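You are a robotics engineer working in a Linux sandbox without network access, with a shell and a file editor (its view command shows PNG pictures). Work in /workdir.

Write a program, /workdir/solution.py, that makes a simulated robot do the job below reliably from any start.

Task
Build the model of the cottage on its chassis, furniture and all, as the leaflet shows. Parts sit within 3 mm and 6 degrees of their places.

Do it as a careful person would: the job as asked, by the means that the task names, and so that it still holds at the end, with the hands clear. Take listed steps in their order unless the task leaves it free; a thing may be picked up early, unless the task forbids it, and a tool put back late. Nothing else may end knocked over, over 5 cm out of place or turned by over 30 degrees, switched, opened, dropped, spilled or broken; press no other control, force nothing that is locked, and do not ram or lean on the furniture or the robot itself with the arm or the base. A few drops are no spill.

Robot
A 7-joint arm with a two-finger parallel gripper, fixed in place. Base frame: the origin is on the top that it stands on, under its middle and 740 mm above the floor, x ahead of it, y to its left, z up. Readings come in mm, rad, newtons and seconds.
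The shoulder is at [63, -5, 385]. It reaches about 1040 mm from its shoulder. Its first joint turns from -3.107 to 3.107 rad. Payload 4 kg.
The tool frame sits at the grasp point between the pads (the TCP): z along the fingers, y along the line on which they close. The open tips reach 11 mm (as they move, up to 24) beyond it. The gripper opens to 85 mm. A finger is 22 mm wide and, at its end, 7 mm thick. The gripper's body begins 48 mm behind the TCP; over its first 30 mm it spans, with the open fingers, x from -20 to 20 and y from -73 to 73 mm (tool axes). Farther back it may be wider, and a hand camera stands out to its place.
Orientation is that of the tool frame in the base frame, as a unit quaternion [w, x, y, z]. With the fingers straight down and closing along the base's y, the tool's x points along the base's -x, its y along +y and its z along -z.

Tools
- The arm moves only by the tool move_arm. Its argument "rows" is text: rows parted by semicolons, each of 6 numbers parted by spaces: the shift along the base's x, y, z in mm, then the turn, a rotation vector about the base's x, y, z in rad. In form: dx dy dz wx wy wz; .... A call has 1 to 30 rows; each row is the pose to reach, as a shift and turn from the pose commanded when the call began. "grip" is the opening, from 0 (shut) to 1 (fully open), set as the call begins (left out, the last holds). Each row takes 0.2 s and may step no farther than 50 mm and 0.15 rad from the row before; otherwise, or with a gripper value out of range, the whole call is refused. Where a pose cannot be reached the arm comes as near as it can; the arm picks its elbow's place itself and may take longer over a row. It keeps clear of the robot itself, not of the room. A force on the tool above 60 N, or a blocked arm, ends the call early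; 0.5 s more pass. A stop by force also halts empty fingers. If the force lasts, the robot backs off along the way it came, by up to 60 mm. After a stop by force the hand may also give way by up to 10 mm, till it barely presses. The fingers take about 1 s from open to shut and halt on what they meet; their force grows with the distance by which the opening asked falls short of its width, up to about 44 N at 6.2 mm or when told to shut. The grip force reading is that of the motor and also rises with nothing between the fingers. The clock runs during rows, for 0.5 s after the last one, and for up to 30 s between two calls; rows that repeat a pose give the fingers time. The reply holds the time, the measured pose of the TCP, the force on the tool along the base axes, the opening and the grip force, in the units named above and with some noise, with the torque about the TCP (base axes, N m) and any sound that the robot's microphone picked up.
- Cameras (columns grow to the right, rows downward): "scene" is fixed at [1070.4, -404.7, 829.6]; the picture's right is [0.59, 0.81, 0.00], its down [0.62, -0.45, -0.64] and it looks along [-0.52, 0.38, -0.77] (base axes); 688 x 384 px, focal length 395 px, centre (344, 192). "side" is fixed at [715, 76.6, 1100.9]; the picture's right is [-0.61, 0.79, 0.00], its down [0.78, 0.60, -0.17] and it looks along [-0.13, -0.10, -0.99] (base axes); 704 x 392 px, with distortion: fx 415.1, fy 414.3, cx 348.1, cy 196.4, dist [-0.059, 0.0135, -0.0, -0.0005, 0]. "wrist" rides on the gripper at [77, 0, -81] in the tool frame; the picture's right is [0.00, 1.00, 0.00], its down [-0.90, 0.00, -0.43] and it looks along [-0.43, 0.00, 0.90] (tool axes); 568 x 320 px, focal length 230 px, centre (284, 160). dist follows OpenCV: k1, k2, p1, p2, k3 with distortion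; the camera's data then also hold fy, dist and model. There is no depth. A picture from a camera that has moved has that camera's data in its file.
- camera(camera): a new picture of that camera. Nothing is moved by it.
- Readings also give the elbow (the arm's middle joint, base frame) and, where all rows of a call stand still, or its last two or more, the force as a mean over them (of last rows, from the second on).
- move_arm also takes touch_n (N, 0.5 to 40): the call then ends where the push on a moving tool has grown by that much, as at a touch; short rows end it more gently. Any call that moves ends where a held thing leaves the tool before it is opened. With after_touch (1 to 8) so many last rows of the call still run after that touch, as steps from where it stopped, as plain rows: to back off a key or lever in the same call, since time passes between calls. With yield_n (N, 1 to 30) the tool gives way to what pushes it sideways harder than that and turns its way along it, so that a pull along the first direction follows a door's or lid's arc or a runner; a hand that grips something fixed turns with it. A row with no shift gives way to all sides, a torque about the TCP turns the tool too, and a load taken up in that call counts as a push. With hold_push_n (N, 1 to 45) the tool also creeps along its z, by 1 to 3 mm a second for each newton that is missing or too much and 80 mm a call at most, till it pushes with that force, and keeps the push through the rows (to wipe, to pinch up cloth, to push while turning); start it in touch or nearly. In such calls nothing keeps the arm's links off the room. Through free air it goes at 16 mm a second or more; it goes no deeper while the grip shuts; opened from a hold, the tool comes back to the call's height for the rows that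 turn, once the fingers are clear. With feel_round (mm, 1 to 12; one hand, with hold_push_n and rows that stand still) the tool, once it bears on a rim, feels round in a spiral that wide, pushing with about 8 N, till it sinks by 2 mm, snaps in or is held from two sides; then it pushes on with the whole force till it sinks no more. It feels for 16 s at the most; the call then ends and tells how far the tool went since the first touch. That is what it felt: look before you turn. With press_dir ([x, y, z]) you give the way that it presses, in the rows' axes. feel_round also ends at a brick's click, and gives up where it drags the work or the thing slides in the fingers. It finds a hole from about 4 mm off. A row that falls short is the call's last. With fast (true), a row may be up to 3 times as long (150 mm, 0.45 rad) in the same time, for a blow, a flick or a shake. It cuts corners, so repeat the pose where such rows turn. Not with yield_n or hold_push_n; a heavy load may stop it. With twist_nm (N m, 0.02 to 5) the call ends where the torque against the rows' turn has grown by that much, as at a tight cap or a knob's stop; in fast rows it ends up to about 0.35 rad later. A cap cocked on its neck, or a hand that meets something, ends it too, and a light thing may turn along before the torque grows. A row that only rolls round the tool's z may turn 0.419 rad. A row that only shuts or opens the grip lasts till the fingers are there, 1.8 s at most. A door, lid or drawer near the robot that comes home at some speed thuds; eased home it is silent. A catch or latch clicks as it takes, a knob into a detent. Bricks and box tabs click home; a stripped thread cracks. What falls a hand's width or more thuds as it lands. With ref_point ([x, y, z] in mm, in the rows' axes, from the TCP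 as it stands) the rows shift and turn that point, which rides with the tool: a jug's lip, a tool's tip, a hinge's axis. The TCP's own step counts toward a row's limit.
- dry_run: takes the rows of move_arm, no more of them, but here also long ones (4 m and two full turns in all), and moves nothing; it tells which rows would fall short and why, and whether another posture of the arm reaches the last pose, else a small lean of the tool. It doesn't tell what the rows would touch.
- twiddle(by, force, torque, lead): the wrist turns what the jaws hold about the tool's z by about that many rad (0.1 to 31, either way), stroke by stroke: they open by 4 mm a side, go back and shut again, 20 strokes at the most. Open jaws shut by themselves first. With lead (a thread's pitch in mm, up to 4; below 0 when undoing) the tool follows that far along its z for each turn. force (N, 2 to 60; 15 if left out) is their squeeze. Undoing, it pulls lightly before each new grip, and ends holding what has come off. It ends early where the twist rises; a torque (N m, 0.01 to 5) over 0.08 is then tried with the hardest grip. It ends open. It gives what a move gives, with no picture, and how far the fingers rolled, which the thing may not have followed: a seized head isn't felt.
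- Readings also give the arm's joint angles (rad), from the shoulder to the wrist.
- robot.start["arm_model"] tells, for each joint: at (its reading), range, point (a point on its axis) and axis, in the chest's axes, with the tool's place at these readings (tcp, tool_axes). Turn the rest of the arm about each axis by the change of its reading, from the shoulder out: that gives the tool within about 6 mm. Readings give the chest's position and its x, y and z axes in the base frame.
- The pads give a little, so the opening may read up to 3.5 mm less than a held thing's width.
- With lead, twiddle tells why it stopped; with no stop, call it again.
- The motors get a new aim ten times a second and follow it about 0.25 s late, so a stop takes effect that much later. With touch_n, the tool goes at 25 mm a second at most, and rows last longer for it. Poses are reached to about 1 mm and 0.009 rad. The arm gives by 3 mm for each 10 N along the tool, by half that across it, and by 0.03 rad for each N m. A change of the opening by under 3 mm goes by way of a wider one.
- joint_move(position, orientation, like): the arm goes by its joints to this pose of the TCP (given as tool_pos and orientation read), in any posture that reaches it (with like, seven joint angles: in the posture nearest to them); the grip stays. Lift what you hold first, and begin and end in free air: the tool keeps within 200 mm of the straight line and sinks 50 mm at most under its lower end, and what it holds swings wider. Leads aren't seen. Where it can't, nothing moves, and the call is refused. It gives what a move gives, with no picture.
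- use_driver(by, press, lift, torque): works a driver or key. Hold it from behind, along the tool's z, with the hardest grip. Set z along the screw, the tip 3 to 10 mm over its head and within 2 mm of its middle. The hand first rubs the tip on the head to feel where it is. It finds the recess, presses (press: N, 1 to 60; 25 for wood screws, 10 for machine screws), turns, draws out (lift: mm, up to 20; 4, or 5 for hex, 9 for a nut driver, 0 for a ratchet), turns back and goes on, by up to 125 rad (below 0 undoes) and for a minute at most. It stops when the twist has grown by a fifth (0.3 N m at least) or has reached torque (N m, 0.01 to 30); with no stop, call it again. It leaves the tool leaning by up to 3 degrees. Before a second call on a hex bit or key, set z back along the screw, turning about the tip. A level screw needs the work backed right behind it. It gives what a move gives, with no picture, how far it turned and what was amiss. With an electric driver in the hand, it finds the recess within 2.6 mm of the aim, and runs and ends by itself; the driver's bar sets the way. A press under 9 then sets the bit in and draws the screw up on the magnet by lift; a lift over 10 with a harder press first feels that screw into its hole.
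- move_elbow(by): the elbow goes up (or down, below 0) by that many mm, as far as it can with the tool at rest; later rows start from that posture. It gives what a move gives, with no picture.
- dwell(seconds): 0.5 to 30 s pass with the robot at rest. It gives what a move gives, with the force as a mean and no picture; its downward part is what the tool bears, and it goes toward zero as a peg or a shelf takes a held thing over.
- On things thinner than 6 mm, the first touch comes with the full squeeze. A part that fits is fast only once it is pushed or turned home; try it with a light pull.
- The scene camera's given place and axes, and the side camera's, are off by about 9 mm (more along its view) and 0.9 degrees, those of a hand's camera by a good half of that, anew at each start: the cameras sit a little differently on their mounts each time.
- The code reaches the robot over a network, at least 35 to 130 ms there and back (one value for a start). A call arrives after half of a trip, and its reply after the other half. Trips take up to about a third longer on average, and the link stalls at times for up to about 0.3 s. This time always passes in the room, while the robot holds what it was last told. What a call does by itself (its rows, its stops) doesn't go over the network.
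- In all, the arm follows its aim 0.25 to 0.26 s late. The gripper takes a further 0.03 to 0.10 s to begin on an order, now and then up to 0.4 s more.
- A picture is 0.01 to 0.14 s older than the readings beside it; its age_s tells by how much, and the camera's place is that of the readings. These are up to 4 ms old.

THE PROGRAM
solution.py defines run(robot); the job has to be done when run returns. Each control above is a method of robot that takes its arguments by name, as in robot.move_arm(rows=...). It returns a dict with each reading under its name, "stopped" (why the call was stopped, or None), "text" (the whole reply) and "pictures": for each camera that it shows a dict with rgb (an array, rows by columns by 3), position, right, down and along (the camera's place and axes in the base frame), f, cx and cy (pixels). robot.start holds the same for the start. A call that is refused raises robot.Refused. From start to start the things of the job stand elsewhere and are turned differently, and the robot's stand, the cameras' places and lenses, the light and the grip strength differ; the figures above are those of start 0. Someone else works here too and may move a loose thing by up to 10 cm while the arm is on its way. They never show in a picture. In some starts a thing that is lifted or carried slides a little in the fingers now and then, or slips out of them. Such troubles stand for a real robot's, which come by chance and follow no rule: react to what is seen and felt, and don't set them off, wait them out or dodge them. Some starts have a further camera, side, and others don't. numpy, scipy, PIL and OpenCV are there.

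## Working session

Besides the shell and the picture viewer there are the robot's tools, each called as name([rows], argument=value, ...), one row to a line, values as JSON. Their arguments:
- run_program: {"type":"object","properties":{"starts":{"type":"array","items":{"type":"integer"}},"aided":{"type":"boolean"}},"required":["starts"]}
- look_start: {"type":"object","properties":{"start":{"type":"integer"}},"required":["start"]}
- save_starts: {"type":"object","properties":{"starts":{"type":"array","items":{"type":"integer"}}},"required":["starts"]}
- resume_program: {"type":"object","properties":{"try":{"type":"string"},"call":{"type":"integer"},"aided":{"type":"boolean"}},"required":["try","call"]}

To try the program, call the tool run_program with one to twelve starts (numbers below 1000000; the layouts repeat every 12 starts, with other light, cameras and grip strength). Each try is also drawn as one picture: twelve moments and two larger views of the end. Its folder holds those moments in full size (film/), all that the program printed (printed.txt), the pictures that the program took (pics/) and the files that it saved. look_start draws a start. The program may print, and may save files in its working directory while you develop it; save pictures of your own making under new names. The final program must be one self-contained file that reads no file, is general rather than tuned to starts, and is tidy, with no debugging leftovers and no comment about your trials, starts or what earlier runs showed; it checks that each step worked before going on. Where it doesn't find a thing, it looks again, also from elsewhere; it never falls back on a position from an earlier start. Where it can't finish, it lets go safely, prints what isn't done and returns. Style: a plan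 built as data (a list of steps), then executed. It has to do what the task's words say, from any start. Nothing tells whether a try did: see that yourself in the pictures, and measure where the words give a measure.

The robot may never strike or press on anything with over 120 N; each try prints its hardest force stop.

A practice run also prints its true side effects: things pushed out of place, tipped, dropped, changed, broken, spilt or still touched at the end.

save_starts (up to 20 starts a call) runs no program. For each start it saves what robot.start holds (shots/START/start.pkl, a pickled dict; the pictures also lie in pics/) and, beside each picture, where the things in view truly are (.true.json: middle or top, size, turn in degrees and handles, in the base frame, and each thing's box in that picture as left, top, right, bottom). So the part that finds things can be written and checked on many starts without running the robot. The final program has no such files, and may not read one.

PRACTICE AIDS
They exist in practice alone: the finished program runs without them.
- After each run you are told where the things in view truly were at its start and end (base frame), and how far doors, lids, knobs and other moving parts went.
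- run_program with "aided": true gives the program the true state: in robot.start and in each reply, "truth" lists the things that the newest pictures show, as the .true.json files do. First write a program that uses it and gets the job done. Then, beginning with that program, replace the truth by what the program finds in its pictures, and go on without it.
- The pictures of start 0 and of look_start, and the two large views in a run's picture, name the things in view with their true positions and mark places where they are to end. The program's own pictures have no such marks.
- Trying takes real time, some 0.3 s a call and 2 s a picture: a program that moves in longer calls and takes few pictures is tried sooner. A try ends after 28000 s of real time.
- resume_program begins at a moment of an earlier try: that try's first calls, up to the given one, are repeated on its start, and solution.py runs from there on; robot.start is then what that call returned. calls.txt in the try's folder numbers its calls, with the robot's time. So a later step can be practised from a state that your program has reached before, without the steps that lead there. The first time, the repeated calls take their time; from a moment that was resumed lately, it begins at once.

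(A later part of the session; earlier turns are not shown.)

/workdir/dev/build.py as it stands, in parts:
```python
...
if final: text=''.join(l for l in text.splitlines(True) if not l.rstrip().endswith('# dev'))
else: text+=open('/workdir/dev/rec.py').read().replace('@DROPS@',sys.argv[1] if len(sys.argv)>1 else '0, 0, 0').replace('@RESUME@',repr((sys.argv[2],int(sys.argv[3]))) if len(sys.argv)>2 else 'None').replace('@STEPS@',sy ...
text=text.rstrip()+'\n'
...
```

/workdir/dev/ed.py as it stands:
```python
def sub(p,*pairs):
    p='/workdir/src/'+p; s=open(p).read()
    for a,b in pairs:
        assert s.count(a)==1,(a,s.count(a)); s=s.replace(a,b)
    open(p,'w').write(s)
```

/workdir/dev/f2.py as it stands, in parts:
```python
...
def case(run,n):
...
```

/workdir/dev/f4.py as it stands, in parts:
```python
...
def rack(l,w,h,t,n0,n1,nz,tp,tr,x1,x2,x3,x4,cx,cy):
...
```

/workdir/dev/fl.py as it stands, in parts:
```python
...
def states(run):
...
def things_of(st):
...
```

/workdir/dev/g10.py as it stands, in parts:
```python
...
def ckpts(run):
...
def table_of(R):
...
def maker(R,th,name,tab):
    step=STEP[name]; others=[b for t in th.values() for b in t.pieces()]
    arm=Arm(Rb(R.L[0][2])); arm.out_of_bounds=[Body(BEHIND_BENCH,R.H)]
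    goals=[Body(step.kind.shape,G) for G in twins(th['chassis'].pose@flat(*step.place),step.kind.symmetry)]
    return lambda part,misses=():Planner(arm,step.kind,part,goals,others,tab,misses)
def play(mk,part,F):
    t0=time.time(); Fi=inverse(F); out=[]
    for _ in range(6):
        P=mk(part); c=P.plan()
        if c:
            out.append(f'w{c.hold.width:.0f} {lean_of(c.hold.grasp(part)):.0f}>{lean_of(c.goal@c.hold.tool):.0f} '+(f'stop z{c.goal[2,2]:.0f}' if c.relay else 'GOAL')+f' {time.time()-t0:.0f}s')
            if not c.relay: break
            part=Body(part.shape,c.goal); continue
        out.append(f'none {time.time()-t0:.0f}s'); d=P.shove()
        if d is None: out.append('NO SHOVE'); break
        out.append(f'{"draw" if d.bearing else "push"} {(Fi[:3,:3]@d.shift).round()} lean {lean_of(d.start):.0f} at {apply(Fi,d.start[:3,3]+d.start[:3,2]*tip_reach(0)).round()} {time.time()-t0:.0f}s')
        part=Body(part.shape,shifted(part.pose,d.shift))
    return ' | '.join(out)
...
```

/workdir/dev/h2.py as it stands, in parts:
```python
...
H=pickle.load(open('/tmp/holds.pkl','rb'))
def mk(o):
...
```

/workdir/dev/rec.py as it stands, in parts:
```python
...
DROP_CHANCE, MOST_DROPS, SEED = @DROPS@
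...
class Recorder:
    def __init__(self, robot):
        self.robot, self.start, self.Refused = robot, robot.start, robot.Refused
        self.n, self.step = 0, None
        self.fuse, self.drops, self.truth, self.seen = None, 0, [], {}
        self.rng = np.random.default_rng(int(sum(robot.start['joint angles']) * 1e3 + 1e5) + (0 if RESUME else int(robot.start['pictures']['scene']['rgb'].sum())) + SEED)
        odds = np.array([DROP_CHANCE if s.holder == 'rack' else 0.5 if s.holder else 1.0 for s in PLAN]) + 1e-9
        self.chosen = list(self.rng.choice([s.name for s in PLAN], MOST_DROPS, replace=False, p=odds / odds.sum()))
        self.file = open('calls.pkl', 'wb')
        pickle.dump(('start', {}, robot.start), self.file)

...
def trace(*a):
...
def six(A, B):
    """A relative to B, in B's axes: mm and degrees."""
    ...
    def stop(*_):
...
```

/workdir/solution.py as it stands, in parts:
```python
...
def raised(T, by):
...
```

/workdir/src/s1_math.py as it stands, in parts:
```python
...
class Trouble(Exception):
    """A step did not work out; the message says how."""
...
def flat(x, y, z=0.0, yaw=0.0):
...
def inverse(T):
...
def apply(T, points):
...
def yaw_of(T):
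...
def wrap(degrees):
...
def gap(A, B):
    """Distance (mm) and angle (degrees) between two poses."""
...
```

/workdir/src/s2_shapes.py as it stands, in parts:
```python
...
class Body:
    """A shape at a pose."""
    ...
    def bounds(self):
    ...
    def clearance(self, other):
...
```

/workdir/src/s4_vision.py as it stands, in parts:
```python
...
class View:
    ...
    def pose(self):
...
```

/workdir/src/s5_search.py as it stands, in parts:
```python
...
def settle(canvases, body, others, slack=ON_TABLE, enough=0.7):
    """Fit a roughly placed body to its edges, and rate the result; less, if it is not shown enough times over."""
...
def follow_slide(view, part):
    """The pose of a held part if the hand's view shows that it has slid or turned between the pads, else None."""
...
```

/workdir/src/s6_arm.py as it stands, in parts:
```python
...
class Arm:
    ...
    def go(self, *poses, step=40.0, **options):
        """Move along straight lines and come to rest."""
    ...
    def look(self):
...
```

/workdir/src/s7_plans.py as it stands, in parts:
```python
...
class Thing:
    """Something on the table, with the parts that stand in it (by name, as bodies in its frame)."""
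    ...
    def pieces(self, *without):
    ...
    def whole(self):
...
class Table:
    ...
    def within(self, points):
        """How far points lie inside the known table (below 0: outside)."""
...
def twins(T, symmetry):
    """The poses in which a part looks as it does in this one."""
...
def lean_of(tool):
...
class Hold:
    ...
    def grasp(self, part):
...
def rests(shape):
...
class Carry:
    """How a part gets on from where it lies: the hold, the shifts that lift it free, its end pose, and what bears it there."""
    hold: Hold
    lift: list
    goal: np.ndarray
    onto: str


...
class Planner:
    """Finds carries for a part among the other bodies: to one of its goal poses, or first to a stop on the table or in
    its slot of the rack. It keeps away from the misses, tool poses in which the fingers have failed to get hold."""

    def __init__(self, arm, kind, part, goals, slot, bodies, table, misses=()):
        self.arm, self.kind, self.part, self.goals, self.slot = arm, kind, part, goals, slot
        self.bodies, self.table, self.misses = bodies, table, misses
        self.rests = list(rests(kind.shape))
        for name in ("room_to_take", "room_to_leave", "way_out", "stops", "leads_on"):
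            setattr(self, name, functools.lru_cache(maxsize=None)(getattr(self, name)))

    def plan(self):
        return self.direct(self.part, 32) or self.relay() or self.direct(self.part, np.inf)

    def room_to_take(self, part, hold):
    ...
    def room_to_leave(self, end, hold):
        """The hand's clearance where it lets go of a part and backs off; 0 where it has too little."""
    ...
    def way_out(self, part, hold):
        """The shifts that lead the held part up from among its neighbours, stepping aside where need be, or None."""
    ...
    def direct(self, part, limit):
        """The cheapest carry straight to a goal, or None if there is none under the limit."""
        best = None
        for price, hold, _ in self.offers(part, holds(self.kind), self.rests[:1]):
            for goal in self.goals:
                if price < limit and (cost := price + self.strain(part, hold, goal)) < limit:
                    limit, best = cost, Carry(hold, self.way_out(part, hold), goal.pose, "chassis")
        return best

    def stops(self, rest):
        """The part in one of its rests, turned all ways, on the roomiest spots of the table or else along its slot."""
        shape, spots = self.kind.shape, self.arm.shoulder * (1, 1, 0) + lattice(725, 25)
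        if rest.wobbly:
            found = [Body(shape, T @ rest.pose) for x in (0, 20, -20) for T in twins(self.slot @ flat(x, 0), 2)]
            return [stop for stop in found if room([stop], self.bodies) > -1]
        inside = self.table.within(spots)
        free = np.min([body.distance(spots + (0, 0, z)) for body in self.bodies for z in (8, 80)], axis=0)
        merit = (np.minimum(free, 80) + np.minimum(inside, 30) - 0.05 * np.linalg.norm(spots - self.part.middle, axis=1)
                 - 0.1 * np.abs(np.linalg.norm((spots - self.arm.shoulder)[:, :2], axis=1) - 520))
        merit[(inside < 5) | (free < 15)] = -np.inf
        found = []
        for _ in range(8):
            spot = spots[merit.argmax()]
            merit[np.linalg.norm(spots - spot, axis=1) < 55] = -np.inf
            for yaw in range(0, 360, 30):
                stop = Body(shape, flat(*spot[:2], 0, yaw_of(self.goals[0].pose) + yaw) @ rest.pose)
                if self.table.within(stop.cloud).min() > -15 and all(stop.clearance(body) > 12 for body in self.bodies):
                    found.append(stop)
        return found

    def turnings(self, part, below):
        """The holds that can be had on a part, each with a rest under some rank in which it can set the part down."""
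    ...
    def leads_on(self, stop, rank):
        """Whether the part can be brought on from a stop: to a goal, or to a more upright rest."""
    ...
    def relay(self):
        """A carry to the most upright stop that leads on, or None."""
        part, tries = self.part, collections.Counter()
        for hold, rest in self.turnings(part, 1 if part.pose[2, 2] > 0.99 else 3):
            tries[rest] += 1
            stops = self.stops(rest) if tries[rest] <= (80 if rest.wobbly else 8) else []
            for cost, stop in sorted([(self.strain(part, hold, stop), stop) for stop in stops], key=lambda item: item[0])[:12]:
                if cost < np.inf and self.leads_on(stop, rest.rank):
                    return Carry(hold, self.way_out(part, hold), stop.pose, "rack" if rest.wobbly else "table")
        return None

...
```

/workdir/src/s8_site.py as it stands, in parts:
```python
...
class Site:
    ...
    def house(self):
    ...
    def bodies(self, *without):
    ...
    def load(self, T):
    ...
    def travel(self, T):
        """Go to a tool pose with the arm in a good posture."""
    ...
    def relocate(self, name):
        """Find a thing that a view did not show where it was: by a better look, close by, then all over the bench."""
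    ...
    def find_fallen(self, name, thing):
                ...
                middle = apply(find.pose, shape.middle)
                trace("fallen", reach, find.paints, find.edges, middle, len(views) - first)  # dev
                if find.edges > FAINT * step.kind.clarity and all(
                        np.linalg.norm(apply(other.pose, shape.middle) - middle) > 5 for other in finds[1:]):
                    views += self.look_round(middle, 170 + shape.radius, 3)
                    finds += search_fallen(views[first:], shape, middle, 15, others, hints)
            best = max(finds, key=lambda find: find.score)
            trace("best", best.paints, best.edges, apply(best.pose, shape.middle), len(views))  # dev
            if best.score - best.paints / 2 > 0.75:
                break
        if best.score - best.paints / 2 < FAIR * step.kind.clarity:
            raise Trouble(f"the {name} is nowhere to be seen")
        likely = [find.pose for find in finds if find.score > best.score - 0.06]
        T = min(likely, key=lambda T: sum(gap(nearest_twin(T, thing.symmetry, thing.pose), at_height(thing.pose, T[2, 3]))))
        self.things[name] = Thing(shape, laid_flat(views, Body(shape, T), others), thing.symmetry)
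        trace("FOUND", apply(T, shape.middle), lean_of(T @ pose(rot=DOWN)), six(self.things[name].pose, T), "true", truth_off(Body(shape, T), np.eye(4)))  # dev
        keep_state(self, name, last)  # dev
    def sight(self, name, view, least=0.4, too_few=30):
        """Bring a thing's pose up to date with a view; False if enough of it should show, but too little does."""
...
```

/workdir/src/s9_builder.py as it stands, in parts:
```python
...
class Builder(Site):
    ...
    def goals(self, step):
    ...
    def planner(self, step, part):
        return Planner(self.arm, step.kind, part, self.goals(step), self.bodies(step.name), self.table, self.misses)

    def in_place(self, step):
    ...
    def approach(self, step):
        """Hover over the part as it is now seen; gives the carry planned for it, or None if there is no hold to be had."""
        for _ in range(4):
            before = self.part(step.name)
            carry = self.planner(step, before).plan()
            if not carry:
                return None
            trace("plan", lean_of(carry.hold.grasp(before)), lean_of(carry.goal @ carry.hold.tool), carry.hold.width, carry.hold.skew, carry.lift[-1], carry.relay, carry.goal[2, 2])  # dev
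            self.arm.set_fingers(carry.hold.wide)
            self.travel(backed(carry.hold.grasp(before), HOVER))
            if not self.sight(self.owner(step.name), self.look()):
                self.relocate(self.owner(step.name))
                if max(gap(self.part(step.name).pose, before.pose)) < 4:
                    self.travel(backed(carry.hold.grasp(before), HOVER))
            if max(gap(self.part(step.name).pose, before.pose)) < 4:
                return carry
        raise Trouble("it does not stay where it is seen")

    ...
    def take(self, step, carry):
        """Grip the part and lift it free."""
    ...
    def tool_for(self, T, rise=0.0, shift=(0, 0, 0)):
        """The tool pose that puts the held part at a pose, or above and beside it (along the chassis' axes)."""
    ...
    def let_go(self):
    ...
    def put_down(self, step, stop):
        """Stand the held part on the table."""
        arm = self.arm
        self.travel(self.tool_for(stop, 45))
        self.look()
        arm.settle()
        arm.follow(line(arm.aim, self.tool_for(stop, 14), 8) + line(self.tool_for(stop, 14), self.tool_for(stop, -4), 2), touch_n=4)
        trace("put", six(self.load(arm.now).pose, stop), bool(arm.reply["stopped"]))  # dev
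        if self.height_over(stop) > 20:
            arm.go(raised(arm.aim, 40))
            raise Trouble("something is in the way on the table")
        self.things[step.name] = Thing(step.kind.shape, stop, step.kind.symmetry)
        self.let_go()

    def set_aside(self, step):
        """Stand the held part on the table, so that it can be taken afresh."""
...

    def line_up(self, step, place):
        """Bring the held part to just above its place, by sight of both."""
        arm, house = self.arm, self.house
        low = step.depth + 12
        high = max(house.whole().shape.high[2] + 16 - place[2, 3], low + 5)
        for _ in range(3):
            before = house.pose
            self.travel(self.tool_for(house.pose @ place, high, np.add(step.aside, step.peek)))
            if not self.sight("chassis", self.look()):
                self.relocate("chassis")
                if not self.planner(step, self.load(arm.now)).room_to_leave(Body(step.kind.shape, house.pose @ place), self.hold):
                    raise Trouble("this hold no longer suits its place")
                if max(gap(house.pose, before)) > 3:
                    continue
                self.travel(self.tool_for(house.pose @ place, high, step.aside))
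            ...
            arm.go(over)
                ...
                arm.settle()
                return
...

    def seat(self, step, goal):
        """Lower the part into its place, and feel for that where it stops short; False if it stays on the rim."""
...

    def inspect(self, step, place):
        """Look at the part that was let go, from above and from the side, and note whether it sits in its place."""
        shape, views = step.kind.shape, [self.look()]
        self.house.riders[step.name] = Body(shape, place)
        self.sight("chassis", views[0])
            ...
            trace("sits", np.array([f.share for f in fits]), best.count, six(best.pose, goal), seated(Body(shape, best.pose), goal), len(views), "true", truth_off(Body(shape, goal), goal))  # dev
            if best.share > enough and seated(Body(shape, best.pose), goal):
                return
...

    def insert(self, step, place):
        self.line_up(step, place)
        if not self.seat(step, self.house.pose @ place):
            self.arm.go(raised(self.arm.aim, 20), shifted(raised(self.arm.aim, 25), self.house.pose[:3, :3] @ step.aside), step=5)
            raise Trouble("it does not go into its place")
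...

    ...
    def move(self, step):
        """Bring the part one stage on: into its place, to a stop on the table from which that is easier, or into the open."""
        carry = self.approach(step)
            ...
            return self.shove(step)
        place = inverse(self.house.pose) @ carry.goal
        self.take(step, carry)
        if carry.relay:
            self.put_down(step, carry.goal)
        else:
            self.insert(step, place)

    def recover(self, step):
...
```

```bash
cd /workdir; cat > /tmp/p2.py <<'E'
exec(open('/workdir/dev/ed.py').read())
s=open('/workdir/src/s9_builder.py').read()
a=s.index('    def line_up(self'); b=s.index('    def seat(self')
s=s[:a]+'''    def line_up(self, step, name, place):
        """Bring the held part to just above its place in the named thing, by sight of both."""
        arm, host, shape = self.arm, self.things[name], step.kind.shape
        low = step.depth + 12
        high = max(host.whole().shape.high[2] + 24 - Body(shape, place).bounds[0][2], low + 5)
        for _ in range(3):
            before = host.pose
            self.travel(self.tool_for(host.pose @ place, high, np.add(step.aside, step.peek)))
            if not self.sight(name, self.look()):
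                self.relocate(name)
                if not self.planner(step, self.load(arm.now)).room_to_leave(Body(shape, host.pose @ place), self.hold):
                    raise Trouble("this hold no longer suits its place")
                if max(gap(host.pose, before)) > 3:
                    continue
                self.travel(self.tool_for(host.pose @ place, high, step.aside))
            over, near = [self.tool_for(host.pose @ place, rise, step.aside) for rise in (high, low)]
            arm.go(over)
            if arm.go(near, touch_n=8) and self.sight(name, self.look(), 0.2, 60):
                arm.go(self.tool_for(host.pose @ place, low - 2))
                arm.settle()
                return
            trace("TROUBLE no way down")  # dev
            arm.go(over, step=15)
        raise Trouble("the way down to its place is not clear")

'''+s[b:]
open('/workdir/src/s9_builder.py','w').write(s)
sub('s9_builder.py',
('''    def insert(self, step, place):
        self.line_up(step, place)
        if not self.seat(step, self.house.pose @ place):
''','''    def insert(self, step, name, place):
        """Set the held part into a place in the named thing, and let go of it."""
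        self.line_up(step, name, place)
        if not self.seat(step, self.things[name].pose @ place):
'''),
('''        self.let_go()
        self.inspect(step, place)
''','''        self.things[step.name] = Thing(step.kind.shape, self.things[name].pose @ place, step.kind.symmetry)
        self.let_go()
'''),
('''        shape, views = step.kind.shape, [self.look()]
''','''        shape, views = self.things.pop(step.name).shape, [self.look()]
'''),
('if best.share > enough and','if best.share > enough * step.kind.clarity and'),
('''        """Bring the part one stage on: into its place, to a stop on the table from which that is easier, or into the open."""''',
 '''        """Bring the part one stage on: into its place, to a stop from which that is easier, or into the open."""'''),
('''        place = inverse(self.house.pose) @ carry.goal
        self.take(step, carry)
        if carry.relay:
            self.put_down(step, carry.goal)
        else:
            self.insert(step, place)
''','''        if carry.onto == "table":
            self.take(step, carry)
            return self.put_down(step, carry.goal)
        place = inverse(self.things[carry.onto].pose) @ carry.goal
        self.take(step, carry)
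        self.insert(step, carry.onto, place)
        if carry.onto == "chassis":
            self.inspect(step, place)
'''),
('carry.relay, carry.goal','carry.onto, carry.goal'),
('''        return Planner(self.arm, step.kind, part, self.goals(step), self.bodies(step.name), self.table, self.misses)
''','''        slot = self.things[step.holder].pose @ flat(*step.slot) if step.holder else None
        return Planner(self.arm, step.kind, part, self.goals(step), slot, self.bodies(step.name), self.table, self.misses)
'''))
E
python /tmp/p2.py
sed -i "s/return lambda part,misses=():Planner(arm,step.kind,part,goals,others,tab,misses)/slot=th[step.holder].pose@flat(*step.slot) if step.holder else None\n    return lambda part,misses=():Planner(arm,step.kind,part,goals,slot,others,tab,misses)/; s/if c.relay else 'GOAL')/+c.onto if c.onto!='chassis' else 'GOAL')/; s/if not c.relay: break/if c.onto=='chassis': break/" dev/g10.py
grep -h "FOUND" -B0 runs/023*/trace.txt | wc -l; python - <<'E'
exec(open('/workdir/dev/f2.py').read())
for d in sorted(glob.glob('/workdir/runs/02[03]*')):
    run=d.split('/')[-1]
    for st in states(run):
        if st['step'] in('long wall','notched wall') and st['step'] in st['things']:
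            T=st['things'][st['step']][0]; print(run,st['n'],st['step'],T[2,:3].round(2),T[2,3].round())
E
```

```text
113
020_start156 400 notched wall [ 0.54 -0.84  0.  ] 73.0
020_start158 365 long wall [-0.01  0.94 -0.33] 29.0
020_start158 365 long wall [-0.01  0.94 -0.33] 29.0
020_start159 241 long wall [-0.  1. -0.] 3.0
020_start159 294 long wall [0. 1. 0.] 3.0
020_start159 332 long wall [ 0. -1. -0.] 3.0
020_start165 346 notched wall [-0.03  0.25 -0.97] 98.0
020_start165 379 notched wall [-0.07 -0.19 -0.98] 102.0
020_start165 404 notched wall [0.   0.26 0.97] 11.0
020_start167 403 notched wall [-0. -0.  1.] 46.0
023_start171 269 long wall [-0.  0.  1.] 0.0
023_start171 326 long wall [-0.68 -0.74 -0.  ] 67.0
023_start171 435 long wall [-0.01  0.08 -1.  ] 82.0
023_start171 495 long wall [-0. -1.  0.] 19.0
023_start171 524 long wall [ 0. -0. -1.] 94.0
023_start171 556 long wall [ 0.   -0.16 -0.99] 80.0
023_start171 612 long wall [ 0.   -0.15 -0.99] 75.0
023_start175 235 notched wall [0.15 0.96 0.25] 33.0
023_start177 397 long wall [ 0.  1. -0.] 21.0
023_start177 440 long wall [ 0. -1. -0.] 3.0
023_start177 486 long wall [ 0.11  0.99 -0.05] 16.0
023_start177 529 long wall [-0. -1.  0.] 3.0
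023_start178 313 long wall [ 0.  1. -0.] 21.0
023_start178 375 long wall [ 0.  1. -0.] 21.0
023_start178 414 long wall [ 0.    0.97 -0.25] 28.0
023_start178 447 long wall [-0.  1.  0.] 3.0
```

```bash
cd /workdir; (python dev/g10.py "[('023_start171',326),('023_start171',495),('023_start175',235),('023_start177',397),('023_start177',440)]" & python dev/g10.py "[('023_start177',486),('023_start177',529),('023_start178',313),('023_start178',414),('023_start178',447)]"; wait) 2>&1 | tail -30
```

```text
023_start171 326 long wall [209. 103.  67.] w78 17>30 stop z0rack 4s | w6 65>25 GOAL 5s
023_start177 486 long wall [ 119. -163.   14.] w78 7>0 stop z0table 4s | w78 0>0 stop z0table 5s | w78 0>0 stop z0table 6s | w78 0>0 stop z0table 6s | w78 0>0 stop z0table 7s | w78 0>0 stop z0table 8s
023_start177 529 long wall [ 237. -206.    3.] w78 0>0 stop z0table 1s | w78 0>0 stop z0table 1s | w78 0>0 stop z0table 2s | w78 0>0 stop z0table 2s | w78 0>0 stop z0table 3s | w78 0>0 stop z0table 3s
023_start178 313 long wall [101.  60.  21.] w78 0>0 stop z0table 1s | w78 0>0 stop z0table 2s | w78 0>0 stop z0table 2s | w78 0>0 stop z0table 3s | w78 0>0 stop z0table 3s | w78 0>0 stop z0table 4s
023_start178 414 long wall [ -92. -123.   19.] w78 47>45 stop z0table 1s | w78 15>15 stop z0table 3s | w78 15>15 stop z0table 4s | w78 15>15 stop z0table 5s | w78 15>15 stop z0table 6s | w78 15>15 stop z0table 7s
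023_start178 447 long wall [-103. -144.    3.] w78 45>45 stop z0table 1s | w78 45>45 stop z0rack 1s | w6 45>45 stop z1table 1s | w6 0>0 GOAL 2s
023_start171 495 long wall [382. -65.  19.] none 1s | draw [ 16. -12.   0.] lean 0 at [390. -91.  22.] 13s | none 14s | draw [ 6. 19.  0.] lean 0 at [ 371. -102.   22.] 39s | none 40s | draw [ -1. -20.   0.] lean 0 at [411. -84.  22.] 61s | none 62s | draw [-13.  15.   0.] lean 0 at [498. -48.  22.] 84s | none 85s | draw [ 14. -14.   0.] lean 0 at [397. -89.  22.] 99s | none 100s | draw [-15.  13.   0.] lean 0 at [499. -47.  22.] 119s
023_start175 235 notched wall [110. -47.  43.] w59 31>45 stop z1table 4s | w6 0>0 GOAL 5s
023_start177 397 long wall [74. 40. 21.] w78 0>0 stop z0table 1s | w78 0>0 stop z0table 2s | w78 0>0 stop z0table 2s | w78 0>0 stop z0table 3s | w78 0>0 stop z0table 4s | w78 0>0 stop z0table 4s
023_start177 440 long wall [ 214. -237.    3.] w78 0>0 stop z0table 1s | w78 0>0 stop z0table 1s | w78 0>0 stop z0table 1s | w78 0>0 stop z0table 2s | w78 0>0 stop z0table 2s | w78 0>0 stop z0table 3s
```

```bash
cd /workdir; cat > dev/g11.py <<'E'
exec(open('/workdir/dev/g10.py').read().split("if __na"+"me__")[0])
for run,n in eval(sys.argv[1]):
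    c=case(run,n); R=c['R']; part=Body(c['shape'],c['found'].pose); F=c['th']['rack'].pose
    P=maker(R,c['th'],c['name'],table_of(R))(part); arm=P.arm
    d=P.slot[:3,3]-arm.shoulder; print(run,n,'slot radius',np.hypot(*d[:2]).round(),'slot yaw rel bearing',wrap(yaw_of(P.slot)-np.degrees(np.arctan2(d[1],d[0]))).round(),list(c['th']['rack'].riders))
    for rest in P.rests:
        if rest.wobbly: print(' stops',len(P.stops(rest)),'lead on',[int(P.leads_on(s,1)) for s in P.stops(rest)])
    k=0; st=collections.Counter()
    for hold,rest in P.turnings(part,2):
        if not rest.wobbly: continue
        k+=1; ok=[P.room_to_leave(s,hold)>0 for s in P.stops(rest)]
        st[(round(lean_of(hold.grasp(part))),round(lean_of(rest.pose@hold.tool)),any(ok),any(ok) and P.way_out(part,hold) is not None)]+=1
        if any(ok) and 'first' not in st: st['first']=k
    print(' ',dict(st))
E
python dev/g11.py "[('023_start177',529),('023_start178',313),('023_start177',397)]"
```

```text
023_start177 529 slot radius 722.0 slot yaw rel bearing -179.0 ['railing']
 stops 6 lead on [1, 0, 1, 0, 1, 0]
 stops 6 lead on [0, 1, 0, 1, 0, 1]
  {(30, 60, False, False): 6}
023_start178 313 slot radius 656.0 slot yaw rel bearing 162.0 ['railing']
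 stops 6 lead on [1, 0, 1, 0, 1, 0]
 stops 6 lead on [0, 1, 0, 1, 0, 1]
  {(30, 60, False, False): 1}
023_start177 397 slot radius 722.0 slot yaw rel bearing -179.0 ['railing']
 stops 6 lead on [1, 0, 1, 0, 1, 0]
 stops 6 lead on [0, 1, 0, 1, 0, 1]
  {(30, 60, False, False): 6, (45, 45, False, False): 3}
```

```bash
cd /workdir; cat > /tmp/p3.py <<'E'
exec(open('/workdir/dev/ed.py').read())
sub('s7_plans.py',
('''    """How a part gets on from where it lies: the hold, the shifts that lift it free, its end pose, and what bears it there."""
    hold: Hold
    lift: list
    goal: np.ndarray
    onto: str
''','''    """How a part gets on from where it lies: the hold, the shifts that lift it free, and its end pose; that is its
    "place", a stop on the "table", or a stop on end in the "slot" of its place."""
    hold: Hold
    lift: list
    goal: np.ndarray
    to: str
'''),
('''to one of its goal poses, or first to a stop on the table or in
    its slot of the rack. It keeps away from the misses, tool poses in which the fingers have failed to get hold."""

    def __init__(self, arm, kind, part, goals, slot, bodies, table, misses=()):
        self.arm, self.kind, self.part, self.goals, self.slot = arm, kind, part, goals, slot
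''','''to one of its goal poses, or first to a stop.
    It keeps away from the misses, tool poses in which the fingers have failed to get hold."""

    def __init__(self, arm, kind, part, goals, bodies, table, misses=()):
        self.arm, self.kind, self.part, self.goals = arm, kind, part, goals
'''),
('goal.pose, "chassis")','goal.pose, "place")'),
('"rack" if rest.wobbly','"slot" if rest.wobbly'),
('for x in (0, 20, -20) for T in twins(self.slot @ flat(x, 0), 2)]','for x in (0, 24, -24) for T in twins(self.goals[0].pose @ flat(x, 0), 2)]'))
s=open('/workdir/src/s9_builder.py').read()
a=s.index('    def line_up(self'); b=s.index('    def seat(self')
t=s[a:b].replace('step, name, place','step, place').replace(' in the named thing','').replace('self.things[name]','self.house').replace('host','house').replace('(name','("chassis"')
s=s[:a]+t+s[b:]
open('/workdir/src/s9_builder.py','w').write(s)
sub('s9_builder.py',
('''    def insert(self, step, name, place):
        """Set the held part into a place in the named thing, and let go of it."""
        self.line_up(step, name, place)
        if not self.seat(step, self.things[name].pose @ place):
''','''    def insert(self, step, place):
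        """Set the held part into a place on the chassis, and let go of it."""
        self.line_up(step, place)
        if not self.seat(step, self.house.pose @ place):
'''),
('self.things[name].pose @ place, step','self.house.pose @ place, step'),
('''        if carry.onto == "table":
            self.take(step, carry)
            return self.put_down(step, carry.goal)
        place = inverse(self.things[carry.onto].pose) @ carry.goal
        self.take(step, carry)
        self.insert(step, carry.onto, place)
        if carry.onto == "chassis":
''','''        place = inverse(self.house.pose) @ carry.goal
        self.take(step, carry)
        if carry.to == "table":
            self.put_down(step, carry.goal)
        else:
            self.insert(step, place)
        if carry.to == "place":
'''),
('carry.onto, carry.goal','carry.to, carry.goal'),
('''        slot = self.things[step.holder].pose @ flat(*step.slot) if step.holder else None
''',''),('self.goals(step), slot,','self.goals(step),'))
E
python /tmp/p3.py
sed -i "s/goals,slot,others/goals,others/; s/+c.onto if c.onto!='chassis'/+c.to if c.to!='place'/; s/if c.onto=='chassis': break/if c.to=='place': break/" dev/g10.py
cat > dev/g12.py <<'E'
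exec(open('/workdir/dev/g10.py').read().split("if __na"+"me__")[0])
rng=np.random.default_rng(1)
for run in sys.argv[1:]:
    R=Run(run); cks=ckpts(run); tab=table_of(R)
    for name in ('long wall','notched wall','long wall'):
        ck=[c for c in cks if c['step']==name]
        if not ck: continue
        th=things_of({'things':{k:v[:2] for k,v in ck[0]['things'].items()}}); th['rack'].riders.pop(name,None); shape=STEP[name].kind.shape
        others=[b for t in th.values() for b in t.pieces()]; flats=[r for r in rests(shape) if r.rank==2]
        while True:
            t=rng.uniform(); p=th['rack'].pose[:3,3]*t+th['chassis'].pose[:3,3]*(1-t)+rng.normal(size=3)*(90,90,0)
            part=Body(shape,flat(*p[:2],0,rng.uniform(0,360))@flats[rng.integers(2)].pose)
            if all(part.clearance(b)>12 for b in others) and tab.within(part.cloud).min()>0: break
        print(run[-3:],name,play(maker(R,th,name,tab),part,R.H),flush=True)
E
(python dev/g12.py 023_start{168,170,172,174,176,178} & python dev/g12.py 023_start{169,171,173,175,177,179}; wait) 2>&1 | cut -c1-220
```

```text
169 long wall w78 30>60 stop z0slot 3s | w6 30>60 stop z1table 4s | w6 0>0 GOAL 4s
168 long wall w78 30>60 stop z0slot 4s | w6 45>45 stop z1table 5s | w6 0>0 GOAL 5s
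169 notched wall w59 30>60 stop z1table 5s | w6 0>0 GOAL 5s
169 long wall w78 30>60 stop z0slot 0s | w6 30>60 stop z1table 1s | w6 0>0 GOAL 1s
171 long wall w78 30>60 stop z0slot 0s | w6 30>60 stop z1table 1s | w6 0>0 GOAL 1s
171 notched wall none 0s | NO SHOVE
171 long wall w78 30>60 stop z0slot 0s | w6 45>45 stop z1table 1s | w6 0>0 GOAL 1s
173 long wall none 0s | draw [20. -1.  3.] lean 12 at [-162.  136.    8.] 4s | w78 45>45 stop z0slot 5s | w6 30>60 stop z1table 6s | w6 0>0 GOAL 6s
173 notched wall w78 30>60 stop z0slot 1s | w6 60>30 stop z1table 2s | w6 0>0 GOAL 2s
173 long wall w78 30>60 stop z0slot 0s | w6 30>60 stop z1table 1s | w6 0>0 GOAL 1s
175 long wall w78 30>60 stop z0slot 0s | w6 30>60 stop z1table 1s | w6 0>0 GOAL 1s
175 notched wall w78 30>60 stop z0slot 0s | w6 35>55 stop z1table 1s | w6 10>10 GOAL 2s
175 long wall w78 30>60 stop z0slot 1s | w6 30>60 stop z1table 2s | w6 0>0 GOAL 2s
168 notched wall none 6s | draw [ -7. -19.   0.] lean 25 at [-353. -186.   10.] 17s | none 17s | draw [ -7. -19.   0.] lean 25 at [-361. -205.   10.] 25s | none 26s | NO SHOVE
168 long wall w78 30>60 stop z0slot 0s | w6 45>45 stop z1table 2s | w6 0>0 GOAL 2s
177 long wall w78 30>60 stop z0slot 0s | w6 45>45 stop z1table 1s | w6 10>10 GOAL 1s
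177 notched wall w78 30>60 stop z0slot 0s | w6 35>55 stop z1table 2s | w6 20>20 GOAL 2s
177 long wall w78 30>60 stop z0slot 0s | w6 45>45 stop z1table 1s | w6 10>10 GOAL 1s
170 long wall w78 30>60 stop z0slot 1s | w6 30>60 stop z1table 2s | w6 0>0 GOAL 3s
170 notched wall w78 30>60 stop z0slot 1s | w6 40>50 stop z1table 2s | w6 0>0 GOAL 2s
179 long wall w78 30>60 stop z0slot 0s | w6 30>60 stop z1table 1s | w6 0>0 GOAL 1s
170 long wall w78 30>60 stop z0slot 1s | w6 45>45 stop z1table 2s | w6 0>0 GOAL 2s
179 notched wall w59 45>45 stop z1table 1s | w6 0>0 GOAL 1s
179 long wall w78 15>15 stop z0table 1s | w78 30>60 stop z0slot 1s | w6 35>55 stop z1table 2s | w6 0>0 GOAL 2s
172 long wall w78 30>60 stop z0slot 0s | w6 30>60 stop z1table 1s | w6 0>0 GOAL 1s
172 notched wall w78 45>45 stop z0slot 1s | w6 35>55 stop z1table 1s | w6 0>0 GOAL 2s
172 long wall w78 45>45 stop z0slot 1s | w6 35>55 stop z1table 1s | w6 0>0 GOAL 1s
174 long wall w78 30>60 stop z0slot 0s | w6 30>60 stop z1table 1s | w6 0>0 GOAL 1s
174 notched wall w78 30>60 stop z0slot 1s | w6 35>55 stop z1table 1s | w6 5>5 GOAL 1s
174 long wall w78 30>60 stop z0slot 0s | w6 40>50 stop z1table 1s | w6 0>0 GOAL 1s
176 long wall w78 30>60 stop z0slot 0s | w6 40>50 stop z1table 1s | w6 0>0 GOAL 1s
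176 notched wall w78 30>60 stop z0slot 0s | w6 35>55 stop z1table 1s | w6 0>0 GOAL 1s
176 long wall w78 30>60 stop z0slot 0s | w6 30>60 stop z1table 1s | w6 0>0 GOAL 1s
178 long wall none 0s | NO SHOVE
178 notched wall w59 30>60 stop z1table 0s | w6 0>0 GOAL 0s
178 long wall w78 30>60 stop z0slot 0s | w6 45>45 stop z1table 1s | w6 0>0 GOAL 1s
```

```bash
cd /workdir; sed -e "s/print(run\[-3:\],name,play.*/P=maker(R,th,name,tab)(part)\n        if (run[-3:],name) in (('171','notched wall'),('168','notched wall'),('178','long wall')): print(run,name,'r',np.hypot(*(part.middle-P.arm.shoulder)[:2]).round(),apply(inverse(R.H),part.middle).round(),'sh',apply(inverse(R.H),P.arm.shoulder).round(),'yaw',round(yaw_of(inverse(R.H)@part.pose)),[round(part.clearance(b)) for b in others if part.clearance(b)<40],len(list(P.turnings(part,3))),'tab',tab.within(part.middle).round()); pickle.dump((th,part.pose),open(f'\/tmp\/fl_{run[-3:]}{name[0]}.pkl','wb')) if 0 else None/" dev/g12.py > dev/g13.py; (python dev/g13.py 023_start{168,170,172,174,176,178} & python dev/g13.py 023_start{169,171}; wait) 2>&1 | cut -c1-220
```

```text
023_start171 notched wall r 965.0 [-535. -185.    3.] sh [333. 238. 385.] yaw 177 [35] 0 tab 68.0
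023_start168 notched wall r 904.0 [-442. -180.    3.] sh [379. 198. 385.] yaw -17 [12] 0 tab 51.0
023_start178 long wall r 954.0 [-515. -236.    3.] sh [326. 214. 385.] yaw -146 [23] 0 tab 59.0
023_start178 long wall r 771.0 [-439.  128.    3.] sh [326. 214. 385.] yaw -168 [31] 18 tab 88.0
```

```bash
cd /workdir; (timeout 550 python dev/f3.py 023_start179 023_start172 > /tmp/f3a.txt 2>&1 & timeout 550 python dev/f3.py 023_start170 023_start175 > /tmp/f3b.txt 2>&1; wait); cat /tmp/f3a.txt /tmp/f3b.txt; grep -n "FOUND\|best" runs/023_start179/trace.txt | cut -c1-120 | head -30
```

```text
179 87 sofa away 113 0+38 d108 t85 | 61+84 d0 t-1 | close 61+80 d0 t-0 43s
179 124 sofa away 75 61+78 d1 t-1 | close 61+79 d1 t-1 22s
179 384 post 1  64+83 [ 344. -134.    4.] | close 70+78 [ 344. -134.    4.] 25s
179 474 post 2  40+72 [ 398. -130.   38.] 12s
179 630 post 2  11+62 [ 265. -312.  111.] | 16+27 [ 291. -442.   91.] 35s
172 194 partition away 47 31+60 d2 t5 | close 42+82 d1 t-0 25s
172 224 partition away 15 46+91 d1 t0 | close 46+88 d1 t1 23s
172 350 railing away 15 32+61 d2 t2 | close 32+53 d1 t1 19s
172 568 main roof away 3 32+56 d1 t1 | close 33+62 d1 t1 27s
170 74 sofa away 43 58+87 d1 t1 | close 60+87 d1 t1 22s
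170 432 post 3  22+72 [328. -56.  74.] | close 28+69 [328. -56.  75.] 26s
170 590 chimney  -5+84 [423. 272.   7.] | close -3+78 [424. 272.   8.] 21s
175 235 notched wall away 27 33+85 d1 t-1 | close 32+83 d1 t-1 33s
175 335 railing away 23 53+83 d0 t-0 | close 49+82 d1 t0 27s
175 548 steps  52+77 [ 359. -245.   14.] | close 59+79 [ 359. -245.   15.] 23s
32:#80 best 0.03 0.40 [385.06 -342.55 34.26] 9
34:#87 best 0.59 0.80 [441.79 -246.80 9.62] 12
35:#87 FOUND [441.79 -246.80 9.62] 89.43 [0.11 -0.34 -0.14 -0.57 -0.02 -0.24] true [0.20 -0.20 0.40 0.00 90.00]
45:#124 best 0.61 0.79 [500.30 -202.49 9.50] 9
46:#124 FOUND [500.30 -202.49 9.50] 89.34 [0.15 -0.49 0.03 -0.66 -0.13 -0.18] true [0.70 0.50 0.50 0.60 90.00]
184:#384 best 0.70 0.78 [344.09 -133.54 4.05] 9
185:#384 FOUND [344.44 -133.62 3.76] 89.80 [-1.39 -0.00 -0.31 0.21 0.19 -6.10] true [-0.40 0.60 1.20 1.80 90.00]
221:#474 best 0.27 0.47 [303.99 -213.81 68.05] 9
223:#474 best 0.27 0.47 [303.99 -213.81 68.05] 9
224:#474 FOUND [303.99 -213.81 68.05] 87.78 [0.00 0.00 -0.00 0.00 0.00 -0.00] true [-46.00 5.80 6.90 -1.00 180.00]
232:#502 best 0.22 0.49 [298.19 -276.79 111.16] 9
234:#502 best 0.22 0.49 [298.19 -276.79 111.16] 9
235:#502 FOUND [308.79 -276.82 111.40] 92.40 [0.00 0.00 0.00 0.00 0.00 0.00] true [-50.80 68.80 -36.40 11.60 180.00]
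281:#592 best 0.01 0.39 [305.45 -278.46 80.34] 9
283:#592 best 0.01 0.39 [305.45 -278.46 80.34] 9
285:#611 best 0.01 0.39 [305.45 -278.46 80.34] 9
287:#630 best 0.47 0.69 [397.53 -130.33 38.65] 9
288:#630 FOUND [397.54 -130.35 38.59] 179.62 [-0.02 -0.18 -0.40 -0.38 -0.04 1.15] true [0.50 0.30 0.40 1.00 0.00]
300:#667 best 0.63 0.80 [402.48 -109.39 4.27] 9
301:#667 FOUND [402.52 -109.39 4.24] 90.18 [0.20 0.65 -0.08 -0.18 0.07 3.01] true [-0.50 0.40 0.80 31.40 90.00]
372:#815 best 0.35 0.29 [374.26 -229.28 24.78] 8
374:#815 best 0.35 0.29 [374.26 -229.28 24.78] 8
376:#834 best 0.35 0.29 [374.26 -229.28 24.78] 9
379:#848 best 0.35 0.29 [374.26 -229.28 24.78] 6
381:#868 best 0.35 0.29 [374.26 -229.28 24.78] 9
384:#885 best 0.35 0.29 [374.26 -229.28 24.78] 7
387:#899 best 0.35 0.29 [374.26 -229.28 24.78] 6
389:#918 best 0.35 0.29 [374.26 -229.28 24.78] 9
391:#931 best 0.35 0.29 [374.26 -229.28 24.78] 6
394:#946 best 0.35 0.29 [374.26 -229.28 24.78] 6
```

```bash
cd /workdir; python - <<'E'
exec(open('/workdir/dev/ed.py').read())
sub('s8_site.py',('if best.score - best.paints / 2 > 0.75:','if best.score - best.paints / 2 > (0.75 if reach == 40 else 0.66):'))
s=open('dev/rec.py').read()
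s=s.replace("odds = np.array([DROP_CHANCE if","odds = np.array([3 * DROP_CHANCE if s.stage == 4 else DROP_CHANCE if"); open('dev/rec.py','w').write(s)
E
python dev/build.py "1.2,2,2"; python -c "
import ast;ast.parse(open('/workdir/solution.py').read())"; python - <<'E'
exec(open('/workdir/dev/h2.py').read().split("if __na"+"me__")[0])
t0=time.time(); n=0
for o in H[::40]:
    v=mk(o); shape=STEP[o['name']].kind.shape; T=v.carrier@o['held']
    a=follow_slide(v,Body(shape,T)); b=follow_slide(v,Body(shape,raised(T,13))); n+=2
    print(o['name'],None if a is None else six(a,T).round(1),None if b is None else six(b,T).round(1))
print((time.time()-t0)/n)
E
```

```text
2401 lines
Traceback (most recent call last):
  File "<stdin>", line 5, in <module>
  File "/workdir/src/s5_search.py", line 216, in follow_slide
    trace("slide", kept, score, slid.middle - part.middle, gap(slid.pose, part.pose)[1], "true", truth_off(part, np.eye(4)))  # dev
                                                                                                 ^^^^^^^^^
NameError: name 'truth_off' is not defined
```

```bash
cd /workdir; echo "def truth_off(*a): return 0" >> dev/lib.py; python - <<'E'
exec(open('/workdir/dev/h2.py').read().split("if __na"+"me__")[0])
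t0=time.time(); n=0
for o in H[::40]:
    v=mk(o); shape=STEP[o['name']].kind.shape; T=v.carrier@o['held']
    a=follow_slide(v,Body(shape,T)); b=follow_slide(v,Body(shape,raised(T,13))); n+=2
    print(o['name'],None if a is None else six(a,T).round(1),None if b is None else six(b,T).round(1))
print((time.time()-t0)/n)
E
```

```text
sofa None [-0.3  0.3  0.1  0.8  0.   0. ]
end wall None [-0.4 -0.5 -0.  -0.1  0.1 -0.1]
long wall None [-2.4 -0.5 19.2  0.1  2.2  0.1]
kitchen None [-0.2 -0.6 -0.9 -2.1  0.1 -0.1]
porch roof None [ 0.3  3.  -2.1  4.7 -0.2 -0.5]
bed None [ 0.4  0.4 -0.3 -0.  -0.4  0.1]
window None [ 0.5  0.2 -0.2  0.1 -0.4 -0.1]
kitchen None [ 0.7 -0.1  0.2 -2.1 -0.2  0.1]
entrance wall None [-1.8 -0.8  1.4 -0.2  1.2  0.3]
entrance wall [-1.6  0.1  5.2 -0.1  0.3  0.1] [-1.3  0.1  7.2 -0.1 -0.2  0. ]
chimney [ 0.8 -0.4 -3.4 -0.   1.5  0. ] [ 0.1 -0.3 -1.8 -0.1  0.8  0. ]
sofa None [-0.5  0.   0.8 -0.  -0.9 -0. ]
bed None [-0.4  0.2 -0.3  0.9 -0.  -0.1]
entrance wall None [ 0.1 -0.2  1.4 -0.2 -0.1 -0. ]
end wall None [-0.2 -0.3  4.1  0.  -0.3 -0.1]
end wall None [ 0.3  0.7  0.8  0.1 -0.2  0.1]
end wall None None
kitchen None [ 0.5 -0.4 -0.1 -2.4 -0.2  0.1]
entrance wall None [-0.8 -0.2  5.8  0.  -0.5  0.1]
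0.224659474272477
```

```bash
cd /workdir; cat > dev/h4.py <<'E'
exec(open('/workdir/dev/h2.py').read().split("if __na"+"me__")[0])
n=0
for i,o in enumerate(H):
    if i%2!=int(sys.argv[1]): continue
    v=mk(o); shape=STEP[o['name']].kind.shape; T=v.carrier@o['held']; n+=1
    a=follow_slide(v,Body(shape,T)); off=o['off']
    if a is not None or (off is not None and np.linalg.norm(off)>3 and np.linalg.norm(off)<25):
        print(o['run'][-3:],o['n'],o['name'],'first' if o['first'] else 'near','est',None if a is None else (apply(a,shape.middle)-apply(T,shape.middle)).round(1),None if a is None else round(gap(a,T)[1],1),'true',off)
print(n)
E
(python dev/h4.py 0 > /tmp/a0 & python dev/h4.py 1 > /tmp/a1; wait); cat /tmp/a0 /tmp/a1 | sort | cut -c1-120
```

```text
157 173 entrance wall first est [-2.  -1.4  2.4] 0.7 true [ 0.48 -0.93  1.14]
158 408 railing first est None None true [-2.71  9.61  0.02]
158 422 railing first est None None true [-0.64  1.03  8.99]
158 425 railing near est None None true [-0.66  0.43  9.4 ]
159 129 entrance wall first est [ 2.4 -0.2  3.1] 2.4 true [-0.29  0.11  0.3 ]
159 383 long wall near est None None true [ 3.43 -0.22 -0.3 ]
159 546 window first est [ 0.3 -0.5  0.3] 8.0 true [ 0.27  0.29 -0.06]
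160 104 sofa near est [-0.8  0.3 -3.9] 3.2 true [0.89 1.05 0.15]
160 134 kitchen first est [ 2.4 -1.2  3.2] 0.5 true [-0.22 -2.59 -0.11]
160 252 bed first est [ 0.1 -1.1 -3. ] 0.1 true [-5.35 -0.13 -3.31]
160 267 bed first est None None true [ 3.2   0.93 -1.34]
160 310 bed first est None None true [-5.15 10.8  -0.01]
160 313 bed near est None None true [-5.05 10.71 -0.02]
160 338 entrance wall first est [ 2.4 -1.4 -4.2] 2.9 true [ 0.6  -5.69  0.56]
160 341 entrance wall near est [ 2.2 -2.  -4.3] 2.5 true [ 0.57 -4.92  0.66]
160 461 end wall first est [ -1.5   0.3 -12.5] 1.5 true [ 3.38 -2.81  0.4 ]
160 464 end wall near est None None true [ 3.68 -2.21  0.8 ]
161 297 long wall first est None None true [-1.05  0.29 -4.4 ]
161 300 long wall near est None None true [-0.64 -0.22 -4.6 ]
161 492 post 4 first est [ 0.1  1.5 -2.7] 0.4 true [ 0.12  0.2  -0.1 ]
161 605 main roof first est [ 0.   0.9 -9.8] 1.6 true [  0.49   1.04 -10.7 ]
161 608 main roof near est [  0.3   0.8 -10. ] 1.6 true [  0.48   0.82 -10.8 ]
162 112 sofa near est [-1.  -3.1  0.2] 0.9 true [-1.2  -2.11  0.55]
162 222 entrance wall first est [-1.2 -0.1  4. ] 0.4 true [-2.18 -0.82  0.55]
162 239 entrance wall first est [ 6.4  6.8 -4.5] 5.0 true [ 0.06 -0.67  1.56]
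162 263 end wall first est None None true [ 2.37 -1.85 -1.92]
162 266 end wall near est None None true [ 3.47 -1.21 -1.43]
162 364 end wall first est None None true [0.86 9.91 1.09]
162 379 end wall first est None None true [-0.68  2.25 11.37]
162 382 end wall near est [-7.6 -7.4 -5. ] 3.9 true [-0.63  2.4  11.55]
162 404 partition first est [ 0.3  3.6 -3.2] 0.9 true [ 1.33 -2.1   1.01]
162 407 partition near est [  0.2   3.4 -19.6] 2.8 true [ 1.39 -2.44  0.6 ]
162 415 partition near est [ -1.1   1.3 -16.1] 0.5 true [ 0.59 -2.35  1.  ]
162 433 partition first est None None true [-3.13 -6.3   0.61]
162 436 partition near est None None true [-2.82 -6.51  0.31]
163 241 entrance wall first est None None true [-0.76  2.31 -5.05]
163 244 entrance wall near est None None true [-0.7   1.63 -4.44]
165 157 entrance wall first est [-0.5 -1.1 -1.8] 2.9 true [-0.08 -1.07 -0.3 ]
165 230 end wall first est None None true [7.98 5.37 0.68]
165 244 end wall first est None None true [0.38 1.03 9.45]
165 247 end wall near est None None true [0.57 0.3  9.65]
167 180 end wall near est [ 2.1 -0.1  2.8] 1.3 true [-0.46 -0.48  0.51]
168 424 post 4 near est [-1.6  2.5 -2.2] 2.8 true [-0.12 -0.51  0.2 ]
169 356 post 1 first est [-0.8  1.6 -2.7] 0.5 true [-0.32  0.29  0.3 ]
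169 380 post 2 first est [-0.9  1.6 -2.4] 0.3 true [ 0.32  0.84 -0.4 ]
169 49 sofa first est [ 0.9  0.9 -3.2] 0.7 true [ 0.73  0.62 -2.35]
169 52 sofa near est [ 0.9  0.8 -3.2] 0.7 true [ 1.44  0.82 -1.63]
169 549 main roof first est None None true [-0.95  1.09 -2.79]
169 552 main roof near est [-0.8  0.6 -2.6] 3.2 true [ 0.15  1.17 -3.25]
170 175 entrance wall first est [1.1 0.9 5.2] 0.4 true [0.92 0.09 0.9 ]
170 275 long wall first est [-0.4 -0.5  3.5] 0.3 true [-0.05 -0.82  0.4 ]
170 346 post 2 first est [  0.5   0.4 -15.6] 0.2 true [  0.73   0.36 -16.2 ]
170 352 post 2 near est [  2.3  -1.2 -14.9] 2.8 true [  0.84   0.65 -15.6 ]
170 358 post 2 near est [  0.3   0.5 -15.6] 0.2 true [  0.42   0.45 -16.2 ]
170 364 post 2 near est [  0.5   0.6 -16.2] 0.3 true [  0.86   0.43 -15.5 ]
170 621 chimney first est [-0.3  0.  -0.5] 3.7 true None
170 625 chimney near est [-2.3  2.3 -1.7] 1.1 true None
170 627 chimney near est [-3.2 -0.1 -1.6] 1.1 true None
170 635 chimney near est [-1.3 -1.  -3.9] 1.6 true None
170 637 chimney near est [ 0.7 -1.1 -3.4] 1.5 true None
170 640 chimney near est [-0.1  1.7 -4.1] 1.8 true None
170 642 chimney near est [ 2.8 -0.3 -3.6] 1.9 true None
170 644 chimney near est [ 1.9 -0.3 -4.4] 2.0 true None
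172 148 end wall first est [ 0.8  0.7 -3.8] 0.9 true [-0.11  0.86 -5.  ]
172 151 end wall near est [ 1.1  0.8 -3.6] 1.2 true [ 0.36  0.26 -4.4 ]
172 308 long wall near est [-1.   1.9  2.2] 3.1 true [-0.41 -0.25  1.1 ]
173 191 entrance wall near est [0.8 0.3 3.8] 0.8 true [-0.82  0.08 -2.7 ]
173 402 post 2 first est [ 0.1  2.6 -2.8] 0.5 true [0.05 1.29 0.09]
173 425 post 3 first est [ 0.3  1.7 -2.6] 0.7 true [ 0.81 -0.38  0.09]
173 428 post 3 near est [ 0.2  2.7 -1.9] 2.4 true [ 0.32 -0.07  0.78]
173 449 post 4 first est [ 0.5  1.8 -2.9] 0.6 true [0.46 0.28 0.2 ]
173 545 steps near est [-0.7  0.   0.4] 3.3 true None
174 254 end wall first est [-2.4 -1.6  3.5] 0.5 true [-1.68  0.71  0.13]
174 257 end wall near est [-2.6 -1.9  3.3] 0.5 true [-0.87  0.92  0.13]
174 593 chimney near est [-1.3 -1.5 -2.3] 0.9 true None
174 89 sofa first est [-0.3 -0.5  0.1] 6.8 true [0.29 0.16 0.7 ]
175 150 entrance wall near est [1.9 0.6 2.4] 1.7 true [ 0.03  0.72 -0.2 ]
175 284 long wall first est [ -0.4   0.1 -16.3] 0.0 true [  0.17  -0.29 -14.01]
175 290 long wall near est [ -0.4   0.3 -19.7] 0.3 true [ -0.46   0.04 -14.1 ]
175 293 long wall near est [ -0.3  -0.2 -15.6] 0.1 true [ -0.52  -0.29 -14.2 ]
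175 436 post 4 first est [ 0.6  0.5 -2.9] 0.2 true [ 0.79 -0.44 -1.51]
175 439 post 4 near est [ 0.5  1.8 -3.2] 1.7 true [ 0.48 -0.43 -1.61]
176 307 long wall first est [ 0.  -1.3  5.4] 1.5 true [ 0.25 -0.64  0.6 ]
176 426 post 4 near est [ 0.5  3.3 -2. ] 3.2 true [ 0.42  0.49 -0.5 ]
177 131 bed first est [ 1.8  0.1 -0.3] 3.7 true [ 1.47  0.15 -0.53]
177 148 bed first est [-0.8  0.1 -4.1] 0.6 true [-0.6   0.13 -4.1 ]
177 151 bed near est [-0.8  0.1 -4.1] 0.5 true [-0.91  0.73 -3.6 ]
177 194 end wall first est [ -2.4   0.9 -16. ] 2.2 true [  0.09   0.33 -18.9 ]
177 197 end wall near est [ -0.7   0.  -19.9] 0.6 true [ -0.45   0.66 -19.17]
177 206 end wall near est None None true [  0.25   0.47 -16.99]
177 302 end wall first est [-3.3  0.8 -5.8] 2.4 true [ 0.54  1.   -0.83]
177 305 end wall near est [-3.2  0.8 -5.7] 2.2 true [0.12 0.8  0.08]
177 562 long wall near est [-0.7 -4.3 -8.5] 0.2 true [-2.19 -0.03 -0.05]
177 581 railing first est [-1.2 -0.6 -1.7] 3.6 true [-0.51 -1.4   0.6 ]
177 584 railing near est [-3.8 -0.9 -3.1] 2.4 true [-0.   -0.41  0.3 ]
177 697 post 3 first est [-1.3  3.2 -3.2] 0.9 true [-1.91  1.08  0.29]
177 766 porch roof first est [-1.5 -1.1 -2.5] 0.1 true None
177 769 porch roof near est [-1.5 -1.1 -2.5] 0.3 true None
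178 220 end wall first est [3.9 2.1 3.3] 2.0 true [-0.23  2.1   1.11]
178 223 end wall near est [4.1 2.  3.4] 2.1 true [0.19 2.09 1.01]
178 243 partition first est [3.1 1.2 5.3] 4.6 true [-0.28  0.97  0.3 ]
178 647 post 2 first est None None true [-3.94  0.69 -0.2 ]
178 650 post 2 near est None None true [-4.65  0.15  0.7 ]
178 795 porch roof first est [-1.2  0.8 -1.9] 6.1 true None
178 798 porch roof near est [-0.8  0.7 -1.9] 6.1 true None
179 536 post 4 first est None None true [0.51 4.57 0.69]
179 539 post 4 near est None None true [-0.1   4.87 -0.31]
179 958 chimney first est [ 2.1  0.7 -2.5] 1.1 true None
179 961 chimney near est [ 2.2  0.6 -2.4] 1.1 true None
377
377
```

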